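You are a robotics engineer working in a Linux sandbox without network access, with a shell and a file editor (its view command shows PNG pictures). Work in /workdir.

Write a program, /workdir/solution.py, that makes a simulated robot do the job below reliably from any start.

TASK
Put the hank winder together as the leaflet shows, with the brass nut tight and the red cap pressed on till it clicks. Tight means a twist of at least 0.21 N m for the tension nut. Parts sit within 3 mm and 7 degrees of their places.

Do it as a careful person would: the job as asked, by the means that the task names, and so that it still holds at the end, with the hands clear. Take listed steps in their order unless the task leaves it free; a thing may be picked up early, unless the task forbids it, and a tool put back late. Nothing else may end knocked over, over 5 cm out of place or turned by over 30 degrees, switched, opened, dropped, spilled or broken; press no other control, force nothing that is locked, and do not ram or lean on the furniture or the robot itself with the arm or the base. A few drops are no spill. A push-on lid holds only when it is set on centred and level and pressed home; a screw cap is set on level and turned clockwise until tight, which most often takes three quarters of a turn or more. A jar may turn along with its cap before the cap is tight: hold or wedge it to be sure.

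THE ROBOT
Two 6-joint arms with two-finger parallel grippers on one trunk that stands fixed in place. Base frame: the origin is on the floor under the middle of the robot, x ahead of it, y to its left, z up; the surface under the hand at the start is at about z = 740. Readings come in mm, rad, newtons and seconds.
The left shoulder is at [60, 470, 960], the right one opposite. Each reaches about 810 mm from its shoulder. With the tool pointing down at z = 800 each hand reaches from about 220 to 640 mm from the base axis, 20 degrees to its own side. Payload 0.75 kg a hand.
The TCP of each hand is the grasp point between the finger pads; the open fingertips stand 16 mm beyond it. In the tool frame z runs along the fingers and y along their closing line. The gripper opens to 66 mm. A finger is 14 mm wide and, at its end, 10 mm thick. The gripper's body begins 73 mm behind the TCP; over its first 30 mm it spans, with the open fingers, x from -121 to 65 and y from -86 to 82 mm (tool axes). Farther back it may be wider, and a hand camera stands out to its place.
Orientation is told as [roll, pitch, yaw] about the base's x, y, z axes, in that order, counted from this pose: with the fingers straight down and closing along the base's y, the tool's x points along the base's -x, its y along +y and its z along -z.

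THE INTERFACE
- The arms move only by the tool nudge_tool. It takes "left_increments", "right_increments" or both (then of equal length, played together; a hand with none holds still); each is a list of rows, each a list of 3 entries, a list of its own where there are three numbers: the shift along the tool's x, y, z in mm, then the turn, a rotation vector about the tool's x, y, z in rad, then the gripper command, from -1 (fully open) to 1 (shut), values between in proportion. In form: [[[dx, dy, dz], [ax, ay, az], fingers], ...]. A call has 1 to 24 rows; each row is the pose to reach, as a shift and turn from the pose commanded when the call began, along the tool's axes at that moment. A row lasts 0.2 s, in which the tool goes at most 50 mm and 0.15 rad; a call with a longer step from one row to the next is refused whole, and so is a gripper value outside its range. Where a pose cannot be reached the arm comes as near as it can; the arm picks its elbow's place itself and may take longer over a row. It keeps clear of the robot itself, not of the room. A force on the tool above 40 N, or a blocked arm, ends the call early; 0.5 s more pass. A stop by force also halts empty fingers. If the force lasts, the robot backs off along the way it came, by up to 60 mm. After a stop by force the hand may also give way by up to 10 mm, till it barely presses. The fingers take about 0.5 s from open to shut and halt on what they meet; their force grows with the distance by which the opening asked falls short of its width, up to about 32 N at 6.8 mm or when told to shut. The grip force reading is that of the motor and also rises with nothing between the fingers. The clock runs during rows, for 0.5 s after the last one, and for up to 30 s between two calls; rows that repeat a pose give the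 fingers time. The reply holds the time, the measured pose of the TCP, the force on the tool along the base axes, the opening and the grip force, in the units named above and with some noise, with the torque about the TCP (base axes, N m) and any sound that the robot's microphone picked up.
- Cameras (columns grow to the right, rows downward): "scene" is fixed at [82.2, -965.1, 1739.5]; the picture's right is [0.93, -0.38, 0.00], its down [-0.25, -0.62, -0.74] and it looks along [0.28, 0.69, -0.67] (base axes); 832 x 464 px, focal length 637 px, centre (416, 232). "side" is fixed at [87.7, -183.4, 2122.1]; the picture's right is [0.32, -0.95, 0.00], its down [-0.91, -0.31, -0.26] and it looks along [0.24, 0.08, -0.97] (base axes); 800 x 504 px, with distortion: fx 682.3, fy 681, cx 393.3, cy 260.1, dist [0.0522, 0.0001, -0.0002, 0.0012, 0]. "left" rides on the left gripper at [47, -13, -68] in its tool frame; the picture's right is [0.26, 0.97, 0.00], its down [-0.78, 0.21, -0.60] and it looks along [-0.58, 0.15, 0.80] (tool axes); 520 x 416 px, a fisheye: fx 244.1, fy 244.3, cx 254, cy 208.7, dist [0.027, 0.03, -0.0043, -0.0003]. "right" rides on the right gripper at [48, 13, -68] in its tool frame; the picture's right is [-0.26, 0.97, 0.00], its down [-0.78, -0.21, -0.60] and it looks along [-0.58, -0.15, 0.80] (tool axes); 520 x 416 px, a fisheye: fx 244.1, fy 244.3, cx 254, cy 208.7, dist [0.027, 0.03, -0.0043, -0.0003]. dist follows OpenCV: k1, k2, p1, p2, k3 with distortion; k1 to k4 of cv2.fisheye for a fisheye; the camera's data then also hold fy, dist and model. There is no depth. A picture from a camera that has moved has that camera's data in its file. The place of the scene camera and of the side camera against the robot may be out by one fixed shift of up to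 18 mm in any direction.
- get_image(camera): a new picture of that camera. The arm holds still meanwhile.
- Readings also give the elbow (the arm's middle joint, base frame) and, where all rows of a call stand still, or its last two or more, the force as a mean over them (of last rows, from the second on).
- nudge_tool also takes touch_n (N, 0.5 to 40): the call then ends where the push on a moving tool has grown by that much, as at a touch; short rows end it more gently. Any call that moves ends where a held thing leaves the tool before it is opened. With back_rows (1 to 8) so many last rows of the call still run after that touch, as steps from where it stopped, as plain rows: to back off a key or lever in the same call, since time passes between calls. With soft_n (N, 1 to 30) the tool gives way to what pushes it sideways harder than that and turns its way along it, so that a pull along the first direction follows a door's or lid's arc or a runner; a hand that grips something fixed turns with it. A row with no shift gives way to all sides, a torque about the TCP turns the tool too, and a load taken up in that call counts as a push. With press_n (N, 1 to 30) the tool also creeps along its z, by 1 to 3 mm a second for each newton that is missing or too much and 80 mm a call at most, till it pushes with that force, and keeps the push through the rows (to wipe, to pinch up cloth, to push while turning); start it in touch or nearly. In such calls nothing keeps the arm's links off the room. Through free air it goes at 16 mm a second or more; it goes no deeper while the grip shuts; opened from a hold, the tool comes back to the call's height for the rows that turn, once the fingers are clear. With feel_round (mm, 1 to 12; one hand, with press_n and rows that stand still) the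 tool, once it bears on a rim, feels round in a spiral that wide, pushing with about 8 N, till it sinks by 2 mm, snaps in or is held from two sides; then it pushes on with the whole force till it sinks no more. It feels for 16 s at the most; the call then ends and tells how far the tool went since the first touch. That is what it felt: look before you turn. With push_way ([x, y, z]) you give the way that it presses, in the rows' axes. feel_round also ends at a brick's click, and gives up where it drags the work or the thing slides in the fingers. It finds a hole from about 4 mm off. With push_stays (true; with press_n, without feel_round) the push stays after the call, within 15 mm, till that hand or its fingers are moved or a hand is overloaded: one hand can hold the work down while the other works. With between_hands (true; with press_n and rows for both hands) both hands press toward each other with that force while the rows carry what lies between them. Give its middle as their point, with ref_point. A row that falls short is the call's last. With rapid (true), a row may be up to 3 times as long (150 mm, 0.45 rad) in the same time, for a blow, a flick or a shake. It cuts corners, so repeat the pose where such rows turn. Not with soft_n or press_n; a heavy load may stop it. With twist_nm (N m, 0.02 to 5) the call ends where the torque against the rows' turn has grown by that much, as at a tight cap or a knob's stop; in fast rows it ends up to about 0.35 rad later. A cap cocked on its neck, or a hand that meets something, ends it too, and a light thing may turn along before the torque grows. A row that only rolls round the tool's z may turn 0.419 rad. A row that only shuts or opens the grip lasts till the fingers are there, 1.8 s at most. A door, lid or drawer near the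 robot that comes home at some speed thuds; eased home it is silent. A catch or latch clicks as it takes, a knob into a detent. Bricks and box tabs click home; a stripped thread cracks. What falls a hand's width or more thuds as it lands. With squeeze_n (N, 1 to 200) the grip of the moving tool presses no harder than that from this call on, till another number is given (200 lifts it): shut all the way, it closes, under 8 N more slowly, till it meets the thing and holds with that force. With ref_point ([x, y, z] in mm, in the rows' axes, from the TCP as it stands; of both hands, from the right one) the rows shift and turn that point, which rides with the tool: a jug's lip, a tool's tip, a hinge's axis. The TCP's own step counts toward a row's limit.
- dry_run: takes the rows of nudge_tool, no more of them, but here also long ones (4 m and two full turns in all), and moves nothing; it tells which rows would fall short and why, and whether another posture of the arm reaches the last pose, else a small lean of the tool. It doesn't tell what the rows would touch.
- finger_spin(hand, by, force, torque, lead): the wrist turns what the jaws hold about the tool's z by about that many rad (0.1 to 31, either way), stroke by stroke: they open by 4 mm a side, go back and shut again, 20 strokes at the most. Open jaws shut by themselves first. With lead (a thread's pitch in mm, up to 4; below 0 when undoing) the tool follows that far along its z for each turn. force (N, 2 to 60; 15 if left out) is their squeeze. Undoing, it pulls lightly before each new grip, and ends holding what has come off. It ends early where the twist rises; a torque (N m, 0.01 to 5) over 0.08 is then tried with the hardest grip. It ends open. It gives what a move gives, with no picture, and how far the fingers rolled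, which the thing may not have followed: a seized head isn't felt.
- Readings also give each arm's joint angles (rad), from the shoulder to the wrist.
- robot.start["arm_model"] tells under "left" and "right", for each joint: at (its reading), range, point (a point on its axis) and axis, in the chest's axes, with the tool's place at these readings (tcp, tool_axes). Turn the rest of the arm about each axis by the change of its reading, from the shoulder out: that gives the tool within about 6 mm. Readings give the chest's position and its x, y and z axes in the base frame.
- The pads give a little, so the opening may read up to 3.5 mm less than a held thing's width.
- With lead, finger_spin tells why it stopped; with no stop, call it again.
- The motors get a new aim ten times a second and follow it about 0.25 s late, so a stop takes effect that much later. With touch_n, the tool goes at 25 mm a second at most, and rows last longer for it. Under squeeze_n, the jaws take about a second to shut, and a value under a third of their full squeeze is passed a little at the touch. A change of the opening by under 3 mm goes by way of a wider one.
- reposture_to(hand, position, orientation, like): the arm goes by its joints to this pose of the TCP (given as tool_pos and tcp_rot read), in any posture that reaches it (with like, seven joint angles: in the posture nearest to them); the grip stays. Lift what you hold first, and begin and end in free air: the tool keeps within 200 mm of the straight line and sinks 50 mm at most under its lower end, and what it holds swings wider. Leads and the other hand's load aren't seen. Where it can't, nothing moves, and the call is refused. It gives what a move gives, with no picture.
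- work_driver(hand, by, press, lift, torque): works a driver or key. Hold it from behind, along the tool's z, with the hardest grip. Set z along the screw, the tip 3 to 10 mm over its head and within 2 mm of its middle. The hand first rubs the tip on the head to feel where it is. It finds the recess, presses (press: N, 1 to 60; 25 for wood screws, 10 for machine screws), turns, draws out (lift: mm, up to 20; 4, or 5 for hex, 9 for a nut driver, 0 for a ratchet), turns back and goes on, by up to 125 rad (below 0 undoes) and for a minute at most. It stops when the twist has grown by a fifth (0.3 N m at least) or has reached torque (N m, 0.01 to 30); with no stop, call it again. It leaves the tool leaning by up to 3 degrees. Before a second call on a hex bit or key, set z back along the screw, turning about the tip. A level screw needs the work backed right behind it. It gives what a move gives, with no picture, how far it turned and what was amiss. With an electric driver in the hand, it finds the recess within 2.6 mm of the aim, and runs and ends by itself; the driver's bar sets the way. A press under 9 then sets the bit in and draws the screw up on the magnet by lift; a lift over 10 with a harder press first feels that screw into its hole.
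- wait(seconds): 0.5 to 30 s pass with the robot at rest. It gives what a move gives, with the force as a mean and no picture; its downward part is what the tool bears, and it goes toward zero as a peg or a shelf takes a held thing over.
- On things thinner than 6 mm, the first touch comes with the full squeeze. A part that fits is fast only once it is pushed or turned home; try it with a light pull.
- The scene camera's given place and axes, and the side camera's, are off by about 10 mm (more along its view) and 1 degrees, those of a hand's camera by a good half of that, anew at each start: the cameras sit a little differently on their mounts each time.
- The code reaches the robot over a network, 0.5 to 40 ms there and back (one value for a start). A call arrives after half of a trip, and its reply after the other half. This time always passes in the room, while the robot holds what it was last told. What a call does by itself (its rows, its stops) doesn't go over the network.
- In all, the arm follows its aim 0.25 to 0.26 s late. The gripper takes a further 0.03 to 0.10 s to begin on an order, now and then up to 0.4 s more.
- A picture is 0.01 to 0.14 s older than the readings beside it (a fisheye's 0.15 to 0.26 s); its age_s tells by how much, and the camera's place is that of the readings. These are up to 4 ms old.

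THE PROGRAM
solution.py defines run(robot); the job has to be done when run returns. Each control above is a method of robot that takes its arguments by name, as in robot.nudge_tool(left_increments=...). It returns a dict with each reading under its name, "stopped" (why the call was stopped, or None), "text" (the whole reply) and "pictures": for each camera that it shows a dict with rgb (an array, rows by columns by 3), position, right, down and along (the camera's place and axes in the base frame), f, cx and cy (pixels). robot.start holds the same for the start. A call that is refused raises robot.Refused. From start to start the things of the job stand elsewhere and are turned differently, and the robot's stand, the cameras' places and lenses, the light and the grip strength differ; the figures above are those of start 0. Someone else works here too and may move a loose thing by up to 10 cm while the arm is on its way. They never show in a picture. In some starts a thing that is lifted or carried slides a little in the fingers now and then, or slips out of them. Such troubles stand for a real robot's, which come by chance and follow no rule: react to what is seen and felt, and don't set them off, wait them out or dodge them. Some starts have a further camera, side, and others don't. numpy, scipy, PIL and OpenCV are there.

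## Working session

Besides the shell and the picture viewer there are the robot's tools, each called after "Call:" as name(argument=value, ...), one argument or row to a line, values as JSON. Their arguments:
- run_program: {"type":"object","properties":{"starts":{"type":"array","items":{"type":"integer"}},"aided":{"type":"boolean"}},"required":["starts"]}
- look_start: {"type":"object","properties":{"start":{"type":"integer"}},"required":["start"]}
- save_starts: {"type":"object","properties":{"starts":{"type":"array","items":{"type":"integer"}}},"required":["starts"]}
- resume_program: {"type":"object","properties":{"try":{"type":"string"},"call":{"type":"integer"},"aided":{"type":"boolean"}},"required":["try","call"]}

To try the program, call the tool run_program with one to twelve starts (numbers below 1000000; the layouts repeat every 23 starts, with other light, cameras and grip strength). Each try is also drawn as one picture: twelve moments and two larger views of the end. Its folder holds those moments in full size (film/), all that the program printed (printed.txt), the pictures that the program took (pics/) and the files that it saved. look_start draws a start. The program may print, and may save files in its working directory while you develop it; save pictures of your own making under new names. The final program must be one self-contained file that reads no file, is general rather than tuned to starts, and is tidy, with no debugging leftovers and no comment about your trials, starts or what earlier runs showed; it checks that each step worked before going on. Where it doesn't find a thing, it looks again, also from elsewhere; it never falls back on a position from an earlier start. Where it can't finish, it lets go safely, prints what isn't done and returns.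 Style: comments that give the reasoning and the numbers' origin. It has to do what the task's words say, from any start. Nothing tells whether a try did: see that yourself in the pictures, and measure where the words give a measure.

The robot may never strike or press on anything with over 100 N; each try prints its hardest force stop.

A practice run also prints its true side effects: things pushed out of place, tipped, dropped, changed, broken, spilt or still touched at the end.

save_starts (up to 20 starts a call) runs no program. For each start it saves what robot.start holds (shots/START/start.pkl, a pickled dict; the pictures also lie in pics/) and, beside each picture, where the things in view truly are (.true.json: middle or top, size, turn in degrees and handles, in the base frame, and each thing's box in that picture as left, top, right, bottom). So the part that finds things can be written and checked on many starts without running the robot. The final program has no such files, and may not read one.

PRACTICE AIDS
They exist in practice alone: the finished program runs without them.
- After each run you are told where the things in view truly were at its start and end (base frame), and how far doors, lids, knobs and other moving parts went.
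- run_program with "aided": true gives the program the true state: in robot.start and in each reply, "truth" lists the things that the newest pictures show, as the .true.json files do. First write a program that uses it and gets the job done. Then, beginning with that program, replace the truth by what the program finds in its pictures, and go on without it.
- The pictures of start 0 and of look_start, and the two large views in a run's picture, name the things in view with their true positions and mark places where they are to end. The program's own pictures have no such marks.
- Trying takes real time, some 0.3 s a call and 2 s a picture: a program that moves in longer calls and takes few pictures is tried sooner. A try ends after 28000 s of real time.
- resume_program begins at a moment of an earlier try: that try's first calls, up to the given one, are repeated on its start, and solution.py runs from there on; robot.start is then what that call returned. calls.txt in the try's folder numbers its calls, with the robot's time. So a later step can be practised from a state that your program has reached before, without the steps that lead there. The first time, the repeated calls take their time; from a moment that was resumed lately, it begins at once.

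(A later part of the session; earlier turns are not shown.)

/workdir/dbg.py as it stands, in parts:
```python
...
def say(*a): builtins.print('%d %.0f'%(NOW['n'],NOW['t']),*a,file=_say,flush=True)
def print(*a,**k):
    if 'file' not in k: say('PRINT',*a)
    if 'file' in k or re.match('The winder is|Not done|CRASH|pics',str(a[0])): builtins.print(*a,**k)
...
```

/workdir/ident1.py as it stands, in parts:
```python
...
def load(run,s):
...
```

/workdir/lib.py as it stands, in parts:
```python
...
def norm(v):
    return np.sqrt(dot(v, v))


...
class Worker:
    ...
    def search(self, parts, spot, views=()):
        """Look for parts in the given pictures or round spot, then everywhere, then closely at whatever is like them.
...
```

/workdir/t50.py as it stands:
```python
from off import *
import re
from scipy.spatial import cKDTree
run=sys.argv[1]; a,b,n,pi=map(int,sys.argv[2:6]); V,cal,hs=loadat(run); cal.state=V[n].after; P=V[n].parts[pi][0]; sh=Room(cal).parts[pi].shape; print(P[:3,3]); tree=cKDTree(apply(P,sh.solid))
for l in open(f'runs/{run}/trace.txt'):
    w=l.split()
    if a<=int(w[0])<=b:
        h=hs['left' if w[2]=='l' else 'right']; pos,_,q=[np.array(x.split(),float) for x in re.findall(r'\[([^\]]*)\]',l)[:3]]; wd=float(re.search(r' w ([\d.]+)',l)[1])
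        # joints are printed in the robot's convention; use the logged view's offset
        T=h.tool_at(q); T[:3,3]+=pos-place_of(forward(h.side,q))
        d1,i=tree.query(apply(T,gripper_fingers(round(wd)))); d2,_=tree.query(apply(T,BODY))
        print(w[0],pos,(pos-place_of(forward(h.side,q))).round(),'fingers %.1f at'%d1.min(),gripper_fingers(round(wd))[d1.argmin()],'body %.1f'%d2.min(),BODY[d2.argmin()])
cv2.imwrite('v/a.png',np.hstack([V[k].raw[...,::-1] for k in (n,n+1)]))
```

View /workdir/v/a.png

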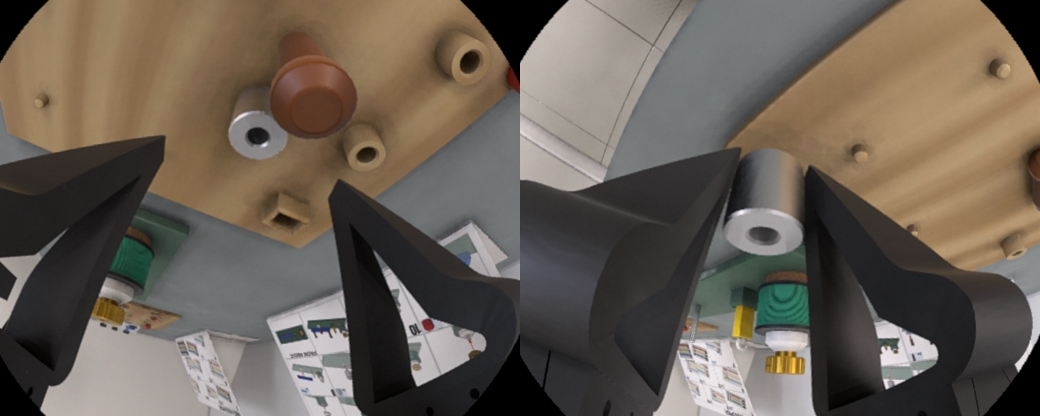

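```bash
cd /workdir; sed -i 's/T=h.tool_at(q); T/q=q*SG if w[2]=="l" else q; T=h.tool_at(q); T/; s/^for l in open/SG=np.array([-1,1,1,-1,1,-1]); print(V[n].q)\nfor l in open/' t50.py; python t50.py 024_start64 440 458 53 9; cat > t51.py <<'E'
import re,glob,numpy as np,sys
np.set_printoptions(precision=1,suppress=True)
for r in sys.argv[1:]:
    M=np.array([np.array(re.search(r'\[(.*)\]',l)[1].split(),float) for f in glob.glob(f'runs/{r}_*/say.txt') for l in open(f) if ' miss [' in l])
    print(r,len(M),'z',np.percentile(M[:,2],[0,2,10,50,90,98,100]),'xy',np.percentile(np.hypot(M[:,0],M[:,1]),[50,90,98,100]),'held up',sum('held up' in l for f in glob.glob(f'runs/{r}_*/say.txt') for l in open(f)))
    for c in('enter','insert 3','set_down'):
        M=np.array([np.array(re.findall(r'\[(.*?)\]',l)[1].split(),float) for f in glob.glob(f'runs/{r}_*/say.txt') for l in open(f) if 'lower '+c in l])
        print('   ',c,len(M),'z',np.percentile(M[:,2],[0,2,10,50,90,98,100]),'xy',np.percentile(np.hypot(M[:,0],M[:,1]),[50,90,98,100]))
E
python t51.py 019 023 024
```

```text
[494.87  71.58 749.1 ]
[-0.72  0.97  0.83 -0.22  1.11  0.62]
440 [496.1  36.9 832.2] [ 1.  1. -0.] fingers 22.8 at [11.07 33.    5.53] body 62.8 [ 35.   8. -60.]
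441 [501.   32.2 820.2] [-1.  2. -2.] fingers 25.0 at [14.9  33.51 -4.94] body 48.8 [ 42.4   8.  -60. ]
442 [ 278.  -471.2 1030. ] [ 1. -0.  1.] fingers 568.4 at [-7. 43. 16.] body 565.7 [-37.  82. -72.]
444 [501.7  31.  808.6] [-1.  2. -3.] fingers 13.2 at [ 18.08  22.33 -15.41] body 36.9 [ 42.4   8.  -60. ]
445 [499.5  34.3 802.4] [ 1. -1.  4.] fingers 8.9 at [ 19.68  23.24 -20.65] body 33.0 [ 35.   8. -60.]
446 [501.2  32.  801.8] [ 0.  1. -1.] fingers 11.0 at [ 19.68  23.24 -20.65] body 30.8 [ 35.   8. -60.]
447 [500.7  32.3 791.3] [1. 0. 1.] fingers 9.3 at [ 23.14  24.61 -31.12] body 21.2 [ 35.   8. -60.]
448 [499.1  33.6 782.6] [ 1. -0.  1.] fingers 7.9 at [ 24.97  25.14 -36.35] body 14.5 [ 35.   8. -60.]
449 [499.6  34.4 780.1] [-0.  2. -2.] fingers 8.2 at [ 24.97  25.14 -36.35] body 12.9 [ 35.   8. -60.]
450 [502.4  31.  779.5] [-1.  0. -3.] fingers 9.9 at [ 26.81  25.66 -41.59] body 9.8 [ 35.   8. -60.]
451 [498.7  34.1 772.4] [-1.  0. -1.] fingers 8.7 at [ 28.18  26.09 -46.82] body 6.9 [ 35.   8. -60.]
452 [498.5  34.5 771.8] [ 1. -0. -1.] fingers 2.2 at [ 24.97  17.64 -36.35] body 6.8 [ 35.   8. -60.]
453 [498.3  34.4 800.7] [1. 1. 2.] fingers 2.0 at [ 19.68  15.74 -20.65] body 31.1 [ 35.   8. -60.]
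454 [339.8 -44.6 835.8] [ 2.  2. -4.] fingers 153.3 at [ 23.14  34.34 -31.12] body 131.0 [ 28.78  82.   -72.  ]
455 [339.7 -43.9 797.3] [1. 1. 1.] fingers 144.4 at [ 14.5   38.68 -46.82] body 110.8 [ 20.56  82.   -72.  ]
456 [ 276.9 -471.3 1030.5] [ 0. -1. -1.] fingers 569.1 at [-7. 43. 16.] body 566.7 [-37.  82. -72.]
458 [339.4 -42.5 780.3] [-2. -1. -1.] fingers 141.7 at [ 13.45  40.75 -62.53] body 103.9 [ 12.33  82.   -72.  ]
019 212 z [-4.1 -3.5 -1.6 -0.2  1.2  1.7  3.2] xy [0.9 2.  2.6 3.3] held up 15
    enter 143 z [-2.8 -1.7 -0.8  0.8  6.8  9.4 10.3] xy [0.7 1.5 2.2 3.1]
    insert 3 116 z [-1.8 -0.9 -0.3  0.6  1.8  3.8  4.5] xy [0.4 0.9 1.7 2.1]
    set_down 77 z [-2.6 -1.7 -0.7  0.5  2.9  3.3  3.5] xy [0.9 1.9 2.1 2.3]
023 207 z [-3.9 -3.2 -1.6 -0.1  1.1  1.6  1.7] xy [0.9 1.8 2.4 3.5] held up 2
    enter 137 z [-2.6 -1.6 -0.8  0.9  4.   8.8 10.5] xy [0.7 1.6 1.9 2.2]
    insert 3 120 z [-1.3 -0.9 -0.4  0.4  1.8  3.1  3.8] xy [0.3 0.8 1.4 1.6]
    set_down 83 z [-2.7 -2.2 -1.2  0.6  2.7  3.4  7.2] xy [0.9 1.9 2.7 3. ]
024 212 z [-5.  -3.3 -1.8 -0.2  1.   1.6  2.5] xy [0.9 2.1 2.9 3.9] held up 0
    enter 130 z [-3.1 -2.  -0.8  0.6  7.   9.6 10.2] xy [0.7 1.5 1.9 2.3]
    insert 3 115 z [-1.1 -1.1 -0.3  0.7  1.9  3.3  4.2] xy [0.4 0.9 1.9 2.8]
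    set_down 86 z [-3.  -2.4 -0.8  0.7  2.6  3.6  3.8] xy [0.9 1.9 3.1 3.8]
```

```bash
cd /workdir; cat > t52.py <<'E'
import pickle,sys,glob,numpy as np,re
from collections import defaultdict
SHORT={'cork drag washer':'cork washer','feed spool':'spool','tension cone':'cone','line guide':'line guide','arm bush':'bush','winding arm':'winding arm','hank peg':'peg','tension nut':'nut','spindle cap':'red cap'}
for r in sys.argv[1:]:
  for f in sorted(glob.glob(f'runs/{r}_*/log.pkl')):
    L=pickle.load(open(f,'rb'))[0]; known=defaultdict(list); moves=[(int(l.split()[0]),l) for l in open(f.replace('log.pkl','say.txt')) if 'MOVE' in l]
    for d in L:
        for t in d['truth'] or []:
            n=SHORT.get(t['name'])
            if not n: continue
            c=np.array(t['centre']); K=known[n]
            if len(K)<(2 if n=='peg' else 1) and all(np.linalg.norm(k[0]-c)>20 for k in K): K.append([c,t['tilt'],d['call']]); continue
            k=min(K,key=lambda k:np.linalg.norm(k[0]-c))
            if np.linalg.norm(k[0]-c)>5 or abs(k[1]-t['tilt'])>12:
                between=[l for m,l in moves if k[2]-45<=m<=d['call']]
                if not any(' '+n+' [' in l for l in between):
                    print(f[5:-8],n,k[0],k[1],'->',c,t['tilt'],'calls',k[2],d['call'],[re.search(r'MOVE \d+ (.*?)\]',l)[1] for l in between][-3:])
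            k[:]=c,t['tilt'],d['call']
E
python t52.py 018 019 023 024 | cut -c1-230
```

```text
019_start21 peg [ 379. -117.  773.] 0 -> [ 375. -106.  749.] 87 calls 484 497 ['line guide [560.9 -29.6 775. ']
019_start21 peg [ 375. -106.  749.] 87 -> [ 351. -146.  749.] 87 calls 497 497 ['line guide [560.9 -29.6 775. ']
019_start21 peg [ 351. -146.  749.] 87 -> [ 375. -106.  749.] 87 calls 497 509 ['line guide [560.9 -29.6 775. ']
019_start21 peg [ 375. -106.  749.] 87 -> [ 351. -146.  749.] 87 calls 509 509 ['line guide [560.9 -29.6 775. ']
019_start21 peg [ 351. -146.  749.] 87 -> [ 375. -106.  749.] 87 calls 509 512 ['line guide [560.9 -29.6 775. ']
019_start21 peg [ 375. -106.  749.] 87 -> [ 351. -146.  749.] 87 calls 512 512 ['line guide [560.9 -29.6 775. ']
019_start21 peg [ 351. -146.  749.] 87 -> [ 375. -106.  749.] 87 calls 512 515 ['line guide [560.9 -29.6 775. ']
019_start21 peg [ 375. -106.  749.] 87 -> [ 351. -146.  749.] 87 calls 515 515 ['line guide [560.9 -29.6 775. ']
019_start21 peg [ 351. -146.  749.] 87 -> [ 375. -106.  749.] 87 calls 515 519 ['line guide [560.9 -29.6 775. ']
019_start21 peg [ 375. -106.  749.] 87 -> [ 351. -146.  749.] 87 calls 519 519 ['line guide [560.9 -29.6 775. ']
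019_start21 peg [ 351. -146.  749.] 87 -> [ 375. -106.  749.] 87 calls 519 522 ['line guide [560.9 -29.6 775. ', 'line guide [345.3  -0.5 775.1']
019_start21 peg [ 375. -106.  749.] 87 -> [ 351. -146.  749.] 87 calls 522 522 ['line guide [560.9 -29.6 775. ', 'line guide [345.3  -0.5 775.1']
019_start21 peg [ 351. -146.  749.] 87 -> [ 375. -106.  749.] 87 calls 522 537 ['line guide [560.9 -29.6 775. ', 'line guide [345.3  -0.5 775.1']
019_start21 peg [ 375. -106.  749.] 87 -> [ 351. -146.  749.] 87 calls 537 537 ['line guide [345.3  -0.5 775.1']
019_start21 peg [ 351. -146.  749.] 87 -> [ 375. -106.  749.] 87 calls 537 587 ['line guide [345.3  -0.5 775.1']
019_start21 peg [ 375. -106.  749.] 87 -> [ 351. -146.  749.] 87 calls 587 587 []
019_start21 peg [ 351. -146.  749.] 87 -> [ 375. -106.  749.] 87 calls 587 592 []
019_start21 peg [ 375. -106.  749.] 87 -> [ 351. -146.  749.] 87 calls 592 592 []
019_start21 peg [ 351. -146.  749.] 87 -> [ 375. -106.  749.] 87 calls 592 596 []
019_start21 peg [ 375. -106.  749.] 87 -> [ 351. -146.  749.] 87 calls 596 596 []
019_start21 peg [ 351. -146.  749.] 87 -> [ 375. -106.  749.] 87 calls 596 599 []
019_start21 peg [ 375. -106.  749.] 87 -> [ 351. -146.  749.] 87 calls 599 599 []
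019_start21 peg [ 351. -146.  749.] 87 -> [ 375. -106.  749.] 87 calls 599 602 []
019_start21 peg [ 375. -106.  749.] 87 -> [ 351. -146.  749.] 87 calls 602 602 []
019_start21 peg [ 351. -146.  749.] 87 -> [ 375. -106.  749.] 87 calls 602 606 ['bush [395.6  70.5 763.1']
019_start21 peg [ 375. -106.  749.] 87 -> [ 351. -146.  749.] 87 calls 606 606 ['bush [395.6  70.5 763.1']
019_start21 peg [ 351. -146.  749.] 87 -> [ 375. -106.  749.] 87 calls 606 620 ['bush [395.6  70.5 763.1']
019_start21 peg [ 375. -106.  749.] 87 -> [ 351. -146.  749.] 87 calls 620 620 ['bush [395.6  70.5 763.1']
019_start21 peg [ 351. -146.  749.] 87 -> [ 375. -106.  749.] 87 calls 620 638 ['bush [395.6  70.5 763.1']
019_start21 peg [ 375. -106.  749.] 87 -> [ 351. -146.  749.] 87 calls 638 638 ['bush [395.6  70.5 763.1']
019_start21 peg [ 351. -146.  749.] 87 -> [ 375. -106.  749.] 87 calls 638 643 ['bush [395.6  70.5 763.1']
019_start21 peg [ 375. -106.  749.] 87 -> [ 351. -146.  749.] 87 calls 643 643 ['bush [395.6  70.5 763.1']
019_start21 peg [ 351. -146.  749.] 87 -> [ 375. -106.  749.] 87 calls 643 647 ['bush [395.6  70.5 763.1']
019_start21 peg [ 375. -106.  749.] 87 -> [ 351. -146.  749.] 87 calls 647 647 ['bush [395.6  70.5 763.1']
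019_start21 peg [ 351. -146.  749.] 87 -> [ 375. -106.  749.] 87 calls 647 652 ['bush [395.6  70.5 763.1', 'winding arm [638.   49.8 748.3']
019_start21 peg [ 375. -106.  749.] 87 -> [ 351. -146.  749.] 87 calls 652 652 ['winding arm [638.   49.8 748.3']
019_start21 peg [ 351. -146.  749.] 87 -> [ 375. -106.  749.] 87 calls 652 664 ['winding arm [638.   49.8 748.3']
019_start21 peg [ 375. -106.  749.] 87 -> [ 351. -146.  749.] 87 calls 664 664 ['winding arm [638.   49.8 748.3']
019_start21 peg [ 351. -146.  749.] 87 -> [ 375. -106.  749.] 87 calls 664 669 ['winding arm [638.   49.8 748.3', 'winding arm [638.   49.7 748.5']
019_start21 peg [ 375. -106.  749.] 87 -> [ 351. -146.  749.] 87 calls 669 669 ['winding arm [638.   49.8 748.3', 'winding arm [638.   49.7 748.5']
019_start21 peg [ 351. -146.  749.] 87 -> [ 375. -106.  749.] 87 calls 669 687 ['winding arm [638.   49.8 748.3', 'winding arm [638.   49.7 748.5']
019_start21 peg [ 375. -106.  749.] 87 -> [ 351. -146.  749.] 87 calls 687 687 ['winding arm [638.   49.8 748.3', 'winding arm [638.   49.7 748.5']
019_start21 peg [ 351. -146.  749.] 87 -> [ 375. -106.  749.] 87 calls 687 692 ['winding arm [638.   49.8 748.3', 'winding arm [638.   49.7 748.5', 'winding arm [638.3  49.7 748.4']
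019_start21 peg [ 375. -106.  749.] 87 -> [ 351. -146.  749.] 87 calls 692 692 ['winding arm [638.   49.8 748.3', 'winding arm [638.   49.7 748.5', 'winding arm [638.3  49.7 748.4']
019_start21 peg [ 351. -146.  749.] 87 -> [ 375. -106.  749.] 87 calls 692 704 ['winding arm [638.   49.8 748.3', 'winding arm [638.   49.7 748.5', 'winding arm [638.3  49.7 748.4']
019_start21 peg [ 375. -106.  749.] 87 -> [ 351. -146.  749.] 87 calls 704 704 ['winding arm [638.   49.7 748.5', 'winding arm [638.3  49.7 748.4']
019_start21 peg [ 351. -146.  749.] 87 -> [ 375. -106.  749.] 87 calls 704 709 ['winding arm [638.   49.7 748.5', 'winding arm [638.3  49.7 748.4', 'winding arm [638.4  49.7 748.4']
019_start21 peg [ 375. -106.  749.] 87 -> [ 351. -146.  749.] 87 calls 709 709 ['winding arm [638.   49.7 748.5', 'winding arm [638.3  49.7 748.4', 'winding arm [638.4  49.7 748.4']
019_start21 peg [ 351. -146.  749.] 87 -> [ 375. -106.  749.] 87 calls 709 723 ['winding arm [638.   49.7 748.5', 'winding arm [638.3  49.7 748.4', 'winding arm [638.4  49.7 748.4']
019_start21 peg [ 375. -106.  749.] 87 -> [ 351. -146.  749.] 87 calls 723 723 ['winding arm [638.3  49.7 748.4', 'winding arm [638.4  49.7 748.4']
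019_start21 peg [ 351. -146.  749.] 87 -> [ 375. -106.  749.] 87 calls 723 728 ['winding arm [638.3  49.7 748.4', 'winding arm [638.4  49.7 748.4', 'winding arm [638.5  49.7 748.4']
019_start21 peg [ 375. -106.  749.] 87 -> [ 351. -146.  749.] 87 calls 728 728 ['winding arm [638.3  49.7 748.4', 'winding arm [638.4  49.7 748.4', 'winding arm [638.5  49.7 748.4']
019_start21 peg [ 351. -146.  749.] 87 -> [ 376. -107.  749.] 87 calls 728 745 ['winding arm [638.3  49.7 748.4', 'winding arm [638.4  49.7 748.4', 'winding arm [638.5  49.7 748.4']
019_start21 peg [ 376. -107.  749.] 87 -> [ 351. -146.  749.] 87 calls 745 745 ['winding arm [638.4  49.7 748.4', 'winding arm [638.5  49.7 748.4']
019_start21 peg [ 351. -146.  749.] 87 -> [ 376. -107.  749.] 87 calls 745 750 ['winding arm [638.4  49.7 748.4', 'winding arm [638.5  49.7 748.4', 'winding arm [638.5  49.7 748.4']
019_start21 peg [ 376. -107.  749.] 87 -> [ 351. -146.  749.] 87 calls 750 750 ['winding arm [638.4  49.7 748.4', 'winding arm [638.5  49.7 748.4', 'winding arm [638.5  49.7 748.4']
019_start21 peg [ 351. -146.  749.] 87 -> [ 376. -107.  749.] 87 calls 750 763 ['winding arm [638.4  49.7 748.4', 'winding arm [638.5  49.7 748.4', 'winding arm [638.5  49.7 748.4']
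019_start21 peg [ 376. -107.  749.] 87 -> [ 351. -146.  749.] 87 calls 763 763 ['winding arm [638.5  49.7 748.4', 'winding arm [638.5  49.7 748.4']
019_start21 peg [ 351. -146.  749.] 87 -> [ 376. -107.  749.] 87 calls 763 768 ['winding arm [638.5  49.7 748.4', 'winding arm [638.5  49.7 748.4', 'winding arm [638.5  49.6 748.4']
019_start21 peg [ 376. -107.  749.] 87 -> [ 351. -146.  749.] 87 calls 768 768 ['winding arm [638.5  49.7 748.4', 'winding arm [638.5  49.7 748.4', 'winding arm [638.5  49.6 748.4']
019_start21 peg [ 351. -146.  749.] 87 -> [ 376. -107.  749.] 87 calls 768 781 ['winding arm [638.5  49.7 748.4', 'winding arm [638.5  49.7 748.4', 'winding arm [638.5  49.6 748.4']
019_start21 peg [ 376. -107.  749.] 87 -> [ 351. -146.  749.] 87 calls 781 781 ['winding arm [638.5  49.7 748.4', 'winding arm [638.5  49.6 748.4']
019_start21 peg [ 351. -146.  749.] 87 -> [ 376. -107.  749.] 87 calls 781 786 ['winding arm [638.5  49.7 748.4', 'winding arm [638.5  49.6 748.4', 'winding arm [638.6  49.6 748.4']
019_start21 peg [ 376. -107.  749.] 87 -> [ 351. -146.  749.] 87 calls 786 786 ['winding arm [638.5  49.7 748.4', 'winding arm [638.5  49.6 748.4', 'winding arm [638.6  49.6 748.4']
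019_start21 peg [ 351. -146.  749.] 87 -> [ 376. -107.  749.] 87 calls 786 800 ['winding arm [638.5  49.7 748.4', 'winding arm [638.5  49.6 748.4', 'winding arm [638.6  49.6 748.4']
019_start21 peg [ 376. -107.  749.] 87 -> [ 351. -146.  749.] 87 calls 800 800 ['winding arm [638.5  49.6 748.4', 'winding arm [638.6  49.6 748.4']
019_start21 peg [ 351. -146.  749.] 87 -> [ 376. -107.  749.] 87 calls 800 805 ['winding arm [638.5  49.6 748.4', 'winding arm [638.6  49.6 748.4', 'winding arm [638.7  49.5 748.3']
019_start21 peg [ 376. -107.  749.] 87 -> [ 351. -146.  749.] 87 calls 805 805 ['winding arm [638.5  49.6 748.4', 'winding arm [638.6  49.6 748.4', 'winding arm [638.7  49.5 748.3']
019_start21 peg [ 351. -146.  749.] 87 -> [ 376. -107.  749.] 87 calls 805 817 ['winding arm [638.5  49.6 748.4', 'winding arm [638.6  49.6 748.4', 'winding arm [638.7  49.5 748.3']
019_start21 peg [ 376. -107.  749.] 87 -> [ 351. -146.  749.] 87 calls 817 817 ['winding arm [638.6  49.6 748.4', 'winding arm [638.7  49.5 748.3']
019_start21 peg [ 351. -146.  749.] 87 -> [ 376. -107.  749.] 87 calls 817 822 ['winding arm [638.6  49.6 748.4', 'winding arm [638.7  49.5 748.3', 'winding arm [638.6  49.6 748.3']
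019_start21 peg [ 376. -107.  749.] 87 -> [ 351. -146.  749.] 87 calls 822 822 ['winding arm [638.6  49.6 748.4', 'winding arm [638.7  49.5 748.3', 'winding arm [638.6  49.6 748.3']
019_start21 peg [ 351. -146.  749.] 87 -> [ 376. -107.  749.] 87 calls 822 837 ['winding arm [638.6  49.6 748.4', 'winding arm [638.7  49.5 748.3', 'winding arm [638.6  49.6 748.3']
019_start21 peg [ 376. -107.  749.] 87 -> [ 351. -146.  749.] 87 calls 837 837 ['winding arm [638.7  49.5 748.3', 'winding arm [638.6  49.6 748.3']
019_start21 peg [ 351. -146.  749.] 87 -> [ 376. -107.  749.] 87 calls 837 842 ['winding arm [638.7  49.5 748.3', 'winding arm [638.6  49.6 748.3', 'winding arm [638.5  49.6 748.3']
019_start21 peg [ 376. -107.  749.] 87 -> [ 351. -146.  749.] 87 calls 842 842 ['winding arm [638.7  49.5 748.3', 'winding arm [638.6  49.6 748.3', 'winding arm [638.5  49.6 748.3']
019_start21 peg [ 351. -146.  749.] 87 -> [ 376. -107.  749.] 87 calls 842 855 ['winding arm [638.7  49.5 748.3', 'winding arm [638.6  49.6 748.3', 'winding arm [638.5  49.6 748.3']
019_start21 peg [ 376. -107.  749.] 87 -> [ 351. -146.  749.] 87 calls 855 855 ['winding arm [638.6  49.6 748.3', 'winding arm [638.5  49.6 748.3']
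019_start21 peg [ 351. -146.  749.] 87 -> [ 376. -107.  749.] 87 calls 855 860 ['winding arm [638.6  49.6 748.3', 'winding arm [638.5  49.6 748.3', 'winding arm [638.6  49.6 748.4']
019_start21 peg [ 376. -107.  749.] 87 -> [ 351. -146.  749.] 87 calls 860 860 ['winding arm [638.6  49.6 748.3', 'winding arm [638.5  49.6 748.3', 'winding arm [638.6  49.6 748.4']
019_start21 peg [ 351. -146.  749.] 87 -> [ 376. -107.  749.] 87 calls 860 875 ['winding arm [638.6  49.6 748.3', 'winding arm [638.5  49.6 748.3', 'winding arm [638.6  49.6 748.4']
019_start21 peg [ 376. -107.  749.] 87 -> [ 351. -146.  749.] 87 calls 875 875 ['winding arm [638.5  49.6 748.3', 'winding arm [638.6  49.6 748.4']
019_start22 red cap [ 618. -161.  749.] 0 -> [ 534. -208.  749.] 0 calls 629 633 ['winding arm [409.8 -38.7 757.5']
019_start22 peg [ 459. -315.  816.] 0 -> [ 460. -445.  816.] 0 calls 879 879 []
019_start22 peg [ 460. -445.  816.] 0 -> [ 459. -315.  816.] 0 calls 879 882 []
019_start22 peg [ 459. -315.  816.] 0 -> [ 460. -445.  816.] 0 calls 882 882 []
019_start22 peg [ 460. -445.  816.] 0 -> [ 459. -315.  816.] 0 calls 882 885 []
019_start22 peg [ 459. -315.  816.] 0 -> [ 460. -445.  816.] 0 calls 885 885 []
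019_start24 cone [639. 195. 748.] 0 -> [667. 112. 748.] 0 calls 266 271 ['spool [417.  -41.5 769.7']
019_start24 peg [ 462. -395.  816.] 0 -> [ 458. -265.  816.] 0 calls 929 929 []
019_start24 peg [ 458. -265.  816.] 0 -> [ 458. -395.  816.] 0 calls 929 947 []
019_start24 peg [ 458. -395.  816.] 0 -> [ 462. -265.  816.] 0 calls 947 947 []
019_start24 peg [ 462. -265.  816.] 0 -> [ 458. -395.  816.] 0 calls 947 959 []
019_start24 peg [ 458. -395.  816.] 0 -> [ 462. -265.  816.] 0 calls 959 959 []
019_start24 peg [ 462. -265.  816.] 0 -> [ 458. -395.  817.] 0 calls 959 977 []
019_start24 peg [ 458. -395.  817.] 0 -> [ 462. -265.  816.] 0 calls 977 977 []
019_start24 peg [ 462. -265.  816.] 0 -> [ 459. -395.  816.] 0 calls 977 995 []
019_start24 peg [ 459. -395.  816.] 0 -> [ 461. -265.  816.] 0 calls 995 995 []
019_start24 peg [ 461. -265.  816.] 0 -> [ 459. -395.  816.] 0 calls 995 998 []
019_start24 peg [ 459. -395.  816.] 0 -> [ 461. -265.  816.] 0 calls 998 998 []
019_start24 peg [ 461. -265.  816.] 0 -> [ 459. -395.  816.] 0 calls 998 1002 []
019_start24 peg [ 459. -395.  816.] 0 -> [ 461. -265.  816.] 0 calls 1002 1002 []
019_start26 nut [522. 179. 758.] 0 -> [532. 120. 758.] 0 calls 259 263 ['cone [ 357.9 -129.3  748. ']
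019_start26 nut [ 460. -100.  839.] 0 -> [ 460. -100.  831.] 0 calls 362 421 []
019_start26 peg [ 463. -343.  854.] 2 -> [ 456. -214.  816.] 0 calls 835 835 []
019_start26 peg [ 456. -214.  816.] 0 -> [ 464. -344.  855.] 1 calls 835 850 []
019_start26 peg [ 464. -344.  855.] 1 -> [ 454. -214.  816.] 0 calls 850 850 []
019_start26 peg [ 454. -214.  816.] 0 -> [ 467. -344.  817.] 1 calls 850 866 []
019_start26 peg [ 467. -344.  817.] 1 -> [ 454. -215.  816.] 0 calls 866 866 []
019_start26 peg [ 454. -215.  816.] 0 -> [ 466. -344.  816.] 0 calls 866 871 []
019_start26 peg [ 466. -344.  816.] 0 -> [ 454. -215.  816.] 0 calls 871 871 []
019_start26 peg [ 454. -215.  816.] 0 -> [ 466. -344.  816.] 0 calls 871 887 []
019_start26 peg [ 466. -344.  816.] 0 -> [ 454. -215.  816.] 0 calls 887 887 []
019_start26 peg [ 454. -215.  816.] 0 -> [ 466. -344.  816.] 0 calls 887 891 []
019_start26 peg [ 466. -344.  816.] 0 -> [ 454. -215.  816.] 0 calls 891 891 []
019_start26 peg [ 454. -215.  816.] 0 -> [ 460. -345.  816.] 0 calls 891 904 []
019_start26 peg [ 460. -345.  816.] 0 -> [ 460. -215.  816.] 0 calls 904 904 []
019_start26 peg [ 460. -215.  816.] 0 -> [ 460. -345.  816.] 0 calls 904 907 []
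019_start26 peg [ 460. -345.  816.] 0 -> [ 460. -215.  816.] 0 calls 907 907 []
019_start26 peg [ 460. -215.  816.] 0 -> [ 460. -345.  816.] 0 calls 907 910 []
019_start26 peg [ 460. -345.  816.] 0 -> [ 460. -215.  816.] 0 calls 910 910 []
019_start29 nut [ 510. -150.  836.] 0 -> [ 509. -150.  831.] 0 calls 492 633 []
019_start29 peg [ 511. -266.  816.] 0 -> [ 508. -395.  816.] 0 calls 1153 1153 []
019_start29 peg [ 508. -395.  816.] 0 -> [ 509. -265.  816.] 0 calls 1153 1176 []
< truncated lines 125-143 >
...[]
023_start44 peg [ 460. -395.  816.] 0 -> [ 459. -265.  816.] 0 calls 850 850 []
023_start44 peg [ 459. -265.  816.] 0 -> [ 460. -395.  816.] 0 calls 850 853 []
023_start44 peg [ 460. -395.  816.] 0 -> [ 459. -265.  816.] 0 calls 853 853 []
023_start44 peg [ 459. -265.  816.] 0 -> [ 460. -395.  816.] 0 calls 853 857 []
023_start44 peg [ 460. -395.  816.] 0 -> [ 459. -265.  816.] 0 calls 857 857 []
023_start49 peg [ 461. -345.  816.] 0 -> [ 459. -215.  816.] 0 calls 825 825 []
023_start50 peg [ 460. -395.  816.] 0 -> [ 460. -265.  816.] 0 calls 828 828 []
023_start50 peg [ 460. -265.  816.] 0 -> [ 460. -395.  816.] 0 calls 828 831 []
023_start50 peg [ 460. -395.  816.] 0 -> [ 460. -265.  816.] 0 calls 831 831 []
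023_start50 peg [ 460. -265.  816.] 0 -> [ 460. -395.  816.] 0 calls 831 834 []
023_start50 peg [ 460. -395.  816.] 0 -> [ 460. -265.  816.] 0 calls 834 834 []
023_start51 peg [ 461. -495.  816.] 0 -> [ 457. -365.  816.] 0 calls 753 753 []
023_start51 peg [ 457. -365.  816.] 0 -> [ 461. -495.  816.] 0 calls 753 756 []
023_start51 peg [ 461. -495.  816.] 0 -> [ 457. -365.  816.] 0 calls 756 756 []
023_start51 peg [ 457. -365.  816.] 0 -> [ 461. -495.  816.] 0 calls 756 759 []
023_start51 peg [ 461. -495.  816.] 0 -> [ 457. -365.  816.] 0 calls 759 759 []
023_start55 nut [460. -50. 837.] 0 -> [460. -50. 831.] 0 calls 524 597 []
023_start56 peg [296.  31. 782.] 0 -> [306. -32. 782.] 0 calls 271 271 ['cone [503.7  22.4 757.2']
023_start56 peg [306. -32. 782.] 0 -> [296.  31. 782.] 0 calls 271 277 ['cone [503.7  22.4 757.2', 'cone [414.8 -38.  757.4']
023_start56 peg [296.  31. 782.] 0 -> [306. -32. 782.] 0 calls 277 277 ['cone [503.7  22.4 757.2', 'cone [414.8 -38.  757.4']
023_start56 peg [306. -32. 782.] 0 -> [296.  31. 782.] 0 calls 277 289 ['cone [503.7  22.4 757.2', 'cone [414.8 -38.  757.4']
023_start56 peg [296.  31. 782.] 0 -> [306. -32. 782.] 0 calls 289 289 ['cone [503.7  22.4 757.2', 'cone [414.8 -38.  757.4']
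023_start56 peg [306. -32. 782.] 0 -> [296.  31. 782.] 0 calls 289 308 ['cone [503.7  22.4 757.2', 'cone [414.8 -38.  757.4']
023_start56 peg [296.  31. 782.] 0 -> [306. -32. 782.] 0 calls 308 308 ['cone [414.8 -38.  757.4']
023_start56 peg [306. -32. 782.] 0 -> [296.  31. 782.] 0 calls 308 313 ['cone [414.8 -38.  757.4']
023_start56 peg [296.  31. 782.] 0 -> [306. -32. 782.] 0 calls 313 313 ['cone [414.8 -38.  757.4']
023_start56 peg [306. -32. 782.] 0 -> [296.  31. 782.] 0 calls 313 316 ['cone [414.8 -38.  757.4', 'nut [361.3   9.8 759. ']
023_start56 peg [296.  31. 782.] 0 -> [306. -32. 782.] 0 calls 316 316 ['cone [414.8 -38.  757.4', 'nut [361.3   9.8 759. ']
023_start56 peg [306. -32. 782.] 0 -> [296.  31. 782.] 0 calls 316 327 ['cone [414.8 -38.  757.4', 'nut [361.3   9.8 759. ']
023_start56 peg [296.  31. 782.] 0 -> [306. -32. 782.] 0 calls 327 327 ['nut [361.3   9.8 759. ']
023_start56 peg [306. -32. 782.] 0 -> [296.  31. 782.] 0 calls 327 341 ['nut [361.3   9.8 759. ']
023_start56 peg [296.  31. 782.] 0 -> [306. -32. 782.] 0 calls 341 341 ['nut [361.3   9.8 759. ']
023_start56 peg [306. -32. 782.] 0 -> [296.  31. 782.] 0 calls 341 346 ['nut [361.3   9.8 759. ']
023_start56 peg [296.  31. 782.] 0 -> [306. -32. 782.] 0 calls 346 346 ['nut [361.3   9.8 759. ']
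023_start56 peg [306. -32. 782.] 0 -> [296.  31. 782.] 0 calls 346 350 ['nut [361.3   9.8 759. ']
023_start56 peg [296.  31. 782.] 0 -> [306. -32. 782.] 0 calls 350 350 ['nut [361.3   9.8 759. ']
023_start56 peg [306. -32. 782.] 0 -> [296.  31. 782.] 0 calls 350 422 ['nut [361.3   9.8 759. ']
023_start56 peg [296.  31. 782.] 0 -> [306. -32. 782.] 0 calls 422 422 []
023_start56 peg [306. -32. 782.] 0 -> [296.  31. 782.] 0 calls 422 426 ['line guide [493.8 -88.4 775. ']
023_start56 peg [296.  31. 782.] 0 -> [306. -32. 782.] 0 calls 426 426 ['line guide [493.8 -88.4 775. ']
023_start56 peg [306. -32. 782.] 0 -> [296.  31. 782.] 0 calls 426 439 ['line guide [493.8 -88.4 775. ']
023_start56 peg [296.  31. 782.] 0 -> [306. -32. 782.] 0 calls 439 439 ['line guide [493.8 -88.4 775. ']
023_start56 peg [306. -32. 782.] 0 -> [296.  31. 782.] 0 calls 439 455 ['line guide [493.8 -88.4 775. ']
023_start56 peg [296.  31. 782.] 0 -> [306. -32. 782.] 0 calls 455 455 ['line guide [493.8 -88.4 775. ']
023_start56 peg [306. -32. 782.] 0 -> [296.  31. 782.] 0 calls 455 460 ['line guide [493.8 -88.4 775. ']
023_start56 peg [296.  31. 782.] 0 -> [306. -32. 782.] 0 calls 460 460 ['line guide [493.8 -88.4 775. ']
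023_start56 peg [306. -32. 782.] 0 -> [296.  31. 782.] 0 calls 460 464 ['line guide [493.8 -88.4 775. ', 'bush [387.1  67.3 763.4']
023_start56 peg [296.  31. 782.] 0 -> [306. -32. 782.] 0 calls 464 464 ['line guide [493.8 -88.4 775. ', 'bush [387.1  67.3 763.4']
023_start56 peg [306. -32. 782.] 0 -> [296.  31. 782.] 0 calls 464 478 ['line guide [493.8 -88.4 775. ', 'bush [387.1  67.3 763.4']
023_start56 peg [296.  31. 782.] 0 -> [306. -32. 782.] 0 calls 478 478 ['bush [387.1  67.3 763.4']
023_start56 peg [306. -32. 782.] 0 -> [296.  31. 782.] 0 calls 478 499 ['bush [387.1  67.3 763.4']
023_start56 peg [296.  31. 782.] 0 -> [306. -32. 782.] 0 calls 499 499 ['bush [387.1  67.3 763.4']
023_start56 peg [306. -32. 782.] 0 -> [296.  31. 782.] 0 calls 499 504 ['bush [387.1  67.3 763.4']
023_start56 peg [296.  31. 782.] 0 -> [306. -32. 782.] 0 calls 504 504 ['bush [387.1  67.3 763.4']
023_start56 winding arm [ 557. -139.  754.] 14 -> [ 579. -212.  748.] 0 calls 504 508 ['bush [387.1  67.3 763.4']
023_start56 peg [306. -32. 782.] 0 -> [296.  31. 782.] 0 calls 504 508 ['bush [387.1  67.3 763.4']
023_start56 peg [296.  31. 782.] 0 -> [306. -32. 782.] 0 calls 508 508 ['bush [387.1  67.3 763.4']
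023_start56 peg [306. -32. 782.] 0 -> [296.  31. 782.] 0 calls 508 511 ['bush [387.1  67.3 763.4']
023_start56 peg [296.  31. 782.] 0 -> [306. -32. 782.] 0 calls 511 511 []
023_start56 peg [306. -32. 782.] 0 -> [296.  31. 782.] 0 calls 511 514 []
023_start56 peg [296.  31. 782.] 0 -> [306. -32. 782.] 0 calls 514 514 []
023_start56 peg [306. -32. 782.] 0 -> [296.  31. 782.] 0 calls 514 517 []
023_start56 peg [296.  31. 782.] 0 -> [306. -32. 782.] 0 calls 517 517 []
023_start56 peg [306. -32. 782.] 0 -> [296.  31. 782.] 0 calls 517 521 ['winding arm [ 580.3 -208.3  748.2']
023_start56 peg [296.  31. 782.] 0 -> [306. -32. 782.] 0 calls 521 521 ['winding arm [ 580.3 -208.3  748.2']
023_start56 peg [306. -32. 782.] 0 -> [296.  31. 782.] 0 calls 521 532 ['winding arm [ 580.3 -208.3  748.2']
023_start56 peg [296.  31. 782.] 0 -> [306. -32. 782.] 0 calls 532 532 ['winding arm [ 580.3 -208.3  748.2']
023_start56 peg [306. -32. 782.] 0 -> [296.  31. 782.] 0 calls 532 550 ['winding arm [ 580.3 -208.3  748.2']
023_start56 peg [296.  31. 782.] 0 -> [306. -32. 782.] 0 calls 550 550 ['winding arm [ 580.3 -208.3  748.2']
023_start56 peg [306. -32. 782.] 0 -> [296.  31. 782.] 0 calls 550 555 ['winding arm [ 580.3 -208.3  748.2']
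023_start56 peg [296.  31. 782.] 0 -> [306. -32. 782.] 0 calls 555 555 ['winding arm [ 580.3 -208.3  748.2']
023_start56 peg [306. -32. 782.] 0 -> [296.  31. 782.] 0 calls 555 560 ['winding arm [ 580.3 -208.3  748.2', 'red cap [563.7 241.1 749.8']
023_start56 peg [296.  31. 782.] 0 -> [306. -32. 782.] 0 calls 560 560 ['winding arm [ 580.3 -208.3  748.2', 'red cap [563.7 241.1 749.8']
023_start56 peg [306. -32. 782.] 0 -> [296.  31. 782.] 0 calls 560 572 ['winding arm [ 580.3 -208.3  748.2', 'red cap [563.7 241.1 749.8']
023_start56 peg [296.  31. 782.] 0 -> [306. -32. 782.] 0 calls 572 572 ['red cap [563.7 241.1 749.8']
023_start56 peg [306. -32. 782.] 0 -> [297.  31. 782.] 0 calls 572 583 ['red cap [563.7 241.1 749.8']
023_start56 peg [297.  31. 782.] 0 -> [306. -32. 782.] 0 calls 583 583 ['red cap [563.7 241.1 749.8']
023_start56 peg [306. -32. 782.] 0 -> [297.  31. 782.] 0 calls 583 589 ['red cap [563.7 241.1 749.8', 'red cap [385.  -24.5 758.7']
023_start56 peg [297.  31. 782.] 0 -> [306. -32. 782.] 0 calls 589 589 ['red cap [563.7 241.1 749.8', 'red cap [385.  -24.5 758.7']
023_start56 peg [306. -32. 782.] 0 -> [298.  29. 782.] 0 calls 589 601 ['red cap [563.7 241.1 749.8', 'red cap [385.  -24.5 758.7']
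023_start56 peg [298.  29. 782.] 0 -> [308. -33. 782.] 0 calls 601 601 ['red cap [563.7 241.1 749.8', 'red cap [385.  -24.5 758.7']
023_start56 peg [308. -33. 782.] 0 -> [298.  29. 782.] 0 calls 601 618 ['red cap [563.7 241.1 749.8', 'red cap [385.  -24.5 758.7']
023_start56 peg [298.  29. 782.] 0 -> [308. -33. 782.] 0 calls 618 618 ['red cap [385.  -24.5 758.7']
023_start56 peg [308. -33. 782.] 0 -> [298.  29. 782.] 0 calls 618 621 ['red cap [385.  -24.5 758.7']
023_start56 peg [298.  29. 782.] 0 -> [308. -33. 782.] 0 calls 621 621 ['red cap [385.  -24.5 758.7']
023_start56 peg [308. -33. 782.] 0 -> [298.  29. 782.] 0 calls 621 624 ['red cap [385.  -24.5 758.7']
023_start56 peg [298.  29. 782.] 0 -> [308. -33. 782.] 0 calls 624 624 ['red cap [385.  -24.5 758.7']
023_start56 peg [308. -33. 782.] 0 -> [298.  29. 782.] 0 calls 624 627 ['red cap [385.  -24.5 758.7']
023_start56 peg [298.  29. 782.] 0 -> [308. -33. 782.] 0 calls 627 627 ['red cap [385.  -24.5 758.7']
023_start56 peg [ 410. -445.  816.] 0 -> [ 409. -315.  816.] 0 calls 728 728 []
023_start56 peg [ 409. -315.  816.] 0 -> [ 410. -445.  816.] 0 calls 728 731 []
023_start56 peg [ 410. -445.  816.] 0 -> [ 409. -315.  816.] 0 calls 731 731 []
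023_start56 peg [ 409. -315.  816.] 0 -> [ 410. -445.  816.] 0 calls 731 734 []
023_start56 peg [ 410. -445.  816.] 0 -> [ 409. -315.  816.] 0 calls 734 734 []
023_start58 peg [ 461. -265.  816.] 0 -> [497. -11. 782.] 0 calls 698 698 []
024_start47 peg [ 460. -395.  816.] 0 -> [ 460. -265.  816.] 0 calls 809 809 []
024_start47 peg [ 460. -265.  816.] 0 -> [ 460. -395.  816.] 0 calls 809 812 []
024_start47 peg [ 460. -395.  816.] 0 -> [ 460. -265.  816.] 0 calls 812 812 []
024_start47 peg [ 460. -265.  816.] 0 -> [ 460. -395.  816.] 0 calls 812 816 []
024_start47 peg [ 460. -395.  816.] 0 -> [ 460. -265.  816.] 0 calls 816 816 []
024_start52 peg [ 508. -395.  816.] 0 -> [ 510. -265.  816.] 0 calls 903 903 []
024_start52 peg [ 510. -265.  816.] 0 -> [ 508. -395.  816.] 0 calls 903 906 []
024_start52 peg [ 508. -395.  816.] 0 -> [ 510. -265.  816.] 0 calls 906 906 []
024_start52 peg [ 510. -265.  816.] 0 -> [ 508. -395.  816.] 0 calls 906 909 []
024_start52 peg [ 508. -395.  816.] 0 -> [ 510. -265.  816.] 0 calls 909 909 []
024_start52 peg [ 510. -265.  816.] 0 -> [ 508. -395.  816.] 0 calls 909 913 []
024_start52 peg [ 508. -395.  816.] 0 -> [ 510. -265.  816.] 0 calls 913 913 []
024_start57 peg [ 457. -365.  816.] 0 -> [ 461. -494.  816.] 0 calls 928 928 []
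024_start57 peg [ 461. -494.  816.] 0 -> [ 457. -365.  816.] 0 calls 928 932 []
024_start57 peg [ 457. -365.  816.] 0 -> [ 461. -494.  816.] 0 calls 932 932 []
024_start57 peg [ 461. -494.  816.] 0 -> [ 460. -365.  816.] 0 calls 932 950 []
024_start57 peg [ 460. -365.  816.] 0 -> [ 458. -495.  816.] 0 calls 950 950 []
024_start57 peg [ 458. -495.  816.] 0 -> [ 460. -365.  816.] 0 calls 950 954 []
024_start57 peg [ 460. -365.  816.] 0 -> [ 458. -495.  816.] 0 calls 954 954 []
024_start57 peg [ 458. -495.  816.] 0 -> [ 460. -365.  816.] 0 calls 954 957 []
024_start57 peg [ 460. -365.  816.] 0 -> [ 458. -495.  816.] 0 calls 957 957 []
024_start57 peg [ 458. -495.  816.] 0 -> [ 460. -365.  816.] 0 calls 957 960 []
024_start57 peg [ 460. -365.  816.] 0 -> [ 458. -495.  816.] 0 calls 960 960 []
024_start61 cork washer [ 502. -153.  746.] 0 -> [ 584. -170.  746.] 0 calls 79 85 []
024_start61 line guide [484. -76. 782.] 0 -> [489. -77. 782.] 0 calls 240 252 ['cone [348.3 196.6 757.5', 'cone [364.6  -1.9 757.4']
024_start61 bush [342. -52. 763.] 0 -> [348. -56. 763.] 0 calls 240 252 ['cone [348.3 196.6 757.5', 'cone [364.6  -1.9 757.4']
024_start61 peg [ 285. -108.  782.] 0 -> [ 290. -112.  782.] 0 calls 240 252 ['cone [348.3 196.6 757.5', 'cone [364.6  -1.9 757.4']
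024_start61 peg [ 412. -444.  816.] 0 -> [ 408. -315.  816.] 0 calls 782 782 []
024_start61 peg [ 408. -315.  816.] 0 -> [ 411. -445.  816.] 0 calls 782 801 []
024_start61 peg [ 411. -445.  816.] 0 -> [ 410. -316.  816.] 0 calls 801 801 []
024_start61 peg [ 410. -316.  816.] 0 -> [ 411. -445.  816.] 0 calls 801 804 []
024_start61 peg [ 411. -445.  816.] 0 -> [ 410. -316.  816.] 0 calls 804 804 []
024_start61 peg [ 410. -316.  816.] 0 -> [ 411. -445.  816.] 0 calls 804 807 []
024_start61 peg [ 411. -445.  816.] 0 -> [ 410. -316.  816.] 0 calls 807 807 []
024_start62 peg [ 510. -315.  816.] 0 -> [ 510. -444.  816.] 0 calls 793 793 []
024_start62 peg [ 510. -444.  816.] 0 -> [ 510. -315.  816.] 0 calls 793 796 []
024_start62 peg [ 510. -315.  816.] 0 -> [ 510. -444.  816.] 0 calls 796 796 []
024_start62 peg [ 510. -444.  816.] 0 -> [ 510. -315.  816.] 0 calls 796 800 []
024_start62 peg [ 510. -315.  816.] 0 -> [ 510. -444.  816.] 0 calls 800 800 []
024_start64 peg [497.  67. 782.] 0 -> [472.  69. 758.] 87 calls 443 457 ['line guide [343.2 -59.9 775. ', 'bush [500.   32.7 763.1']
024_start64 peg [ 461. -394.  816.] 0 -> [ 459. -264.  816.] 0 calls 859 859 []
024_start65 peg [ 412. -345.  816.] 0 -> [ 408. -215.  816.] 0 calls 806 806 []
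024_start65 peg [ 408. -215.  816.] 0 -> [ 412. -345.  816.] 0 calls 806 810 []
024_start65 peg [ 412. -345.  816.] 0 -> [ 408. -215.  816.] 0 calls 810 810 []
024_start65 peg [ 408. -215.  816.] 0 -> [ 409. -345.  816.] 0 calls 810 823 []
024_start65 peg [ 409. -345.  816.] 0 -> [ 411. -215.  816.] 0 calls 823 823 []
024_start65 peg [ 411. -215.  816.] 0 -> [ 409. -345.  816.] 0 calls 823 827 []
024_start65 peg [ 409. -345.  816.] 0 -> [ 411. -215.  816.] 0 calls 827 827 []
024_start65 peg [ 411. -215.  816.] 0 -> [ 409. -345.  816.] 0 calls 827 830 []
024_start65 peg [ 409. -345.  816.] 0 -> [ 411. -215.  816.] 0 calls 830 830 []
024_start65 peg [ 411. -215.  816.] 0 -> [ 409. -345.  816.] 0 calls 830 834 []
024_start65 peg [ 409. -345.  816.] 0 -> [ 411. -215.  816.] 0 calls 834 834 []
024_start65 peg [ 411. -215.  816.] 0 -> [ 409. -345.  816.] 0 calls 834 838 []
024_start65 peg [ 409. -345.  816.] 0 -> [ 411. -215.  816.] 0 calls 838 838 []
024_start66 peg [ 457. -395.  816.] 0 -> [ 464. -265.  816.] 0 calls 857 857 []
024_start66 peg [ 464. -265.  816.] 0 -> [ 457. -395.  816.] 0 calls 857 861 []
024_start66 peg [ 457. -395.  816.] 0 -> [ 464. -265.  816.] 0 calls 861 861 []
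024_start66 peg [ 464. -265.  816.] 0 -> [ 461. -395.  816.] 0 calls 861 875 []
024_start66 peg [ 461. -395.  816.] 0 -> [ 460. -265.  816.] 0 calls 875 875 []
024_start66 peg [ 460. -265.  816.] 0 -> [ 461. -395.  816.] 0 calls 875 878 []
024_start66 peg [ 461. -395.  816.] 0 -> [ 460. -265.  816.] 0 calls 878 878 []
024_start66 peg [ 460. -265.  816.] 0 -> [ 461. -395.  816.] 0 calls 878 882 []
024_start66 peg [ 461. -395.  816.] 0 -> [ 460. -265.  816.] 0 calls 882 882 []
024_start69 spool [649. -45. 760.] 0 -> [ 664. -132.  760.] 0 calls 179 183 ['line guide [ 562.3 -131.5  775. ']
```

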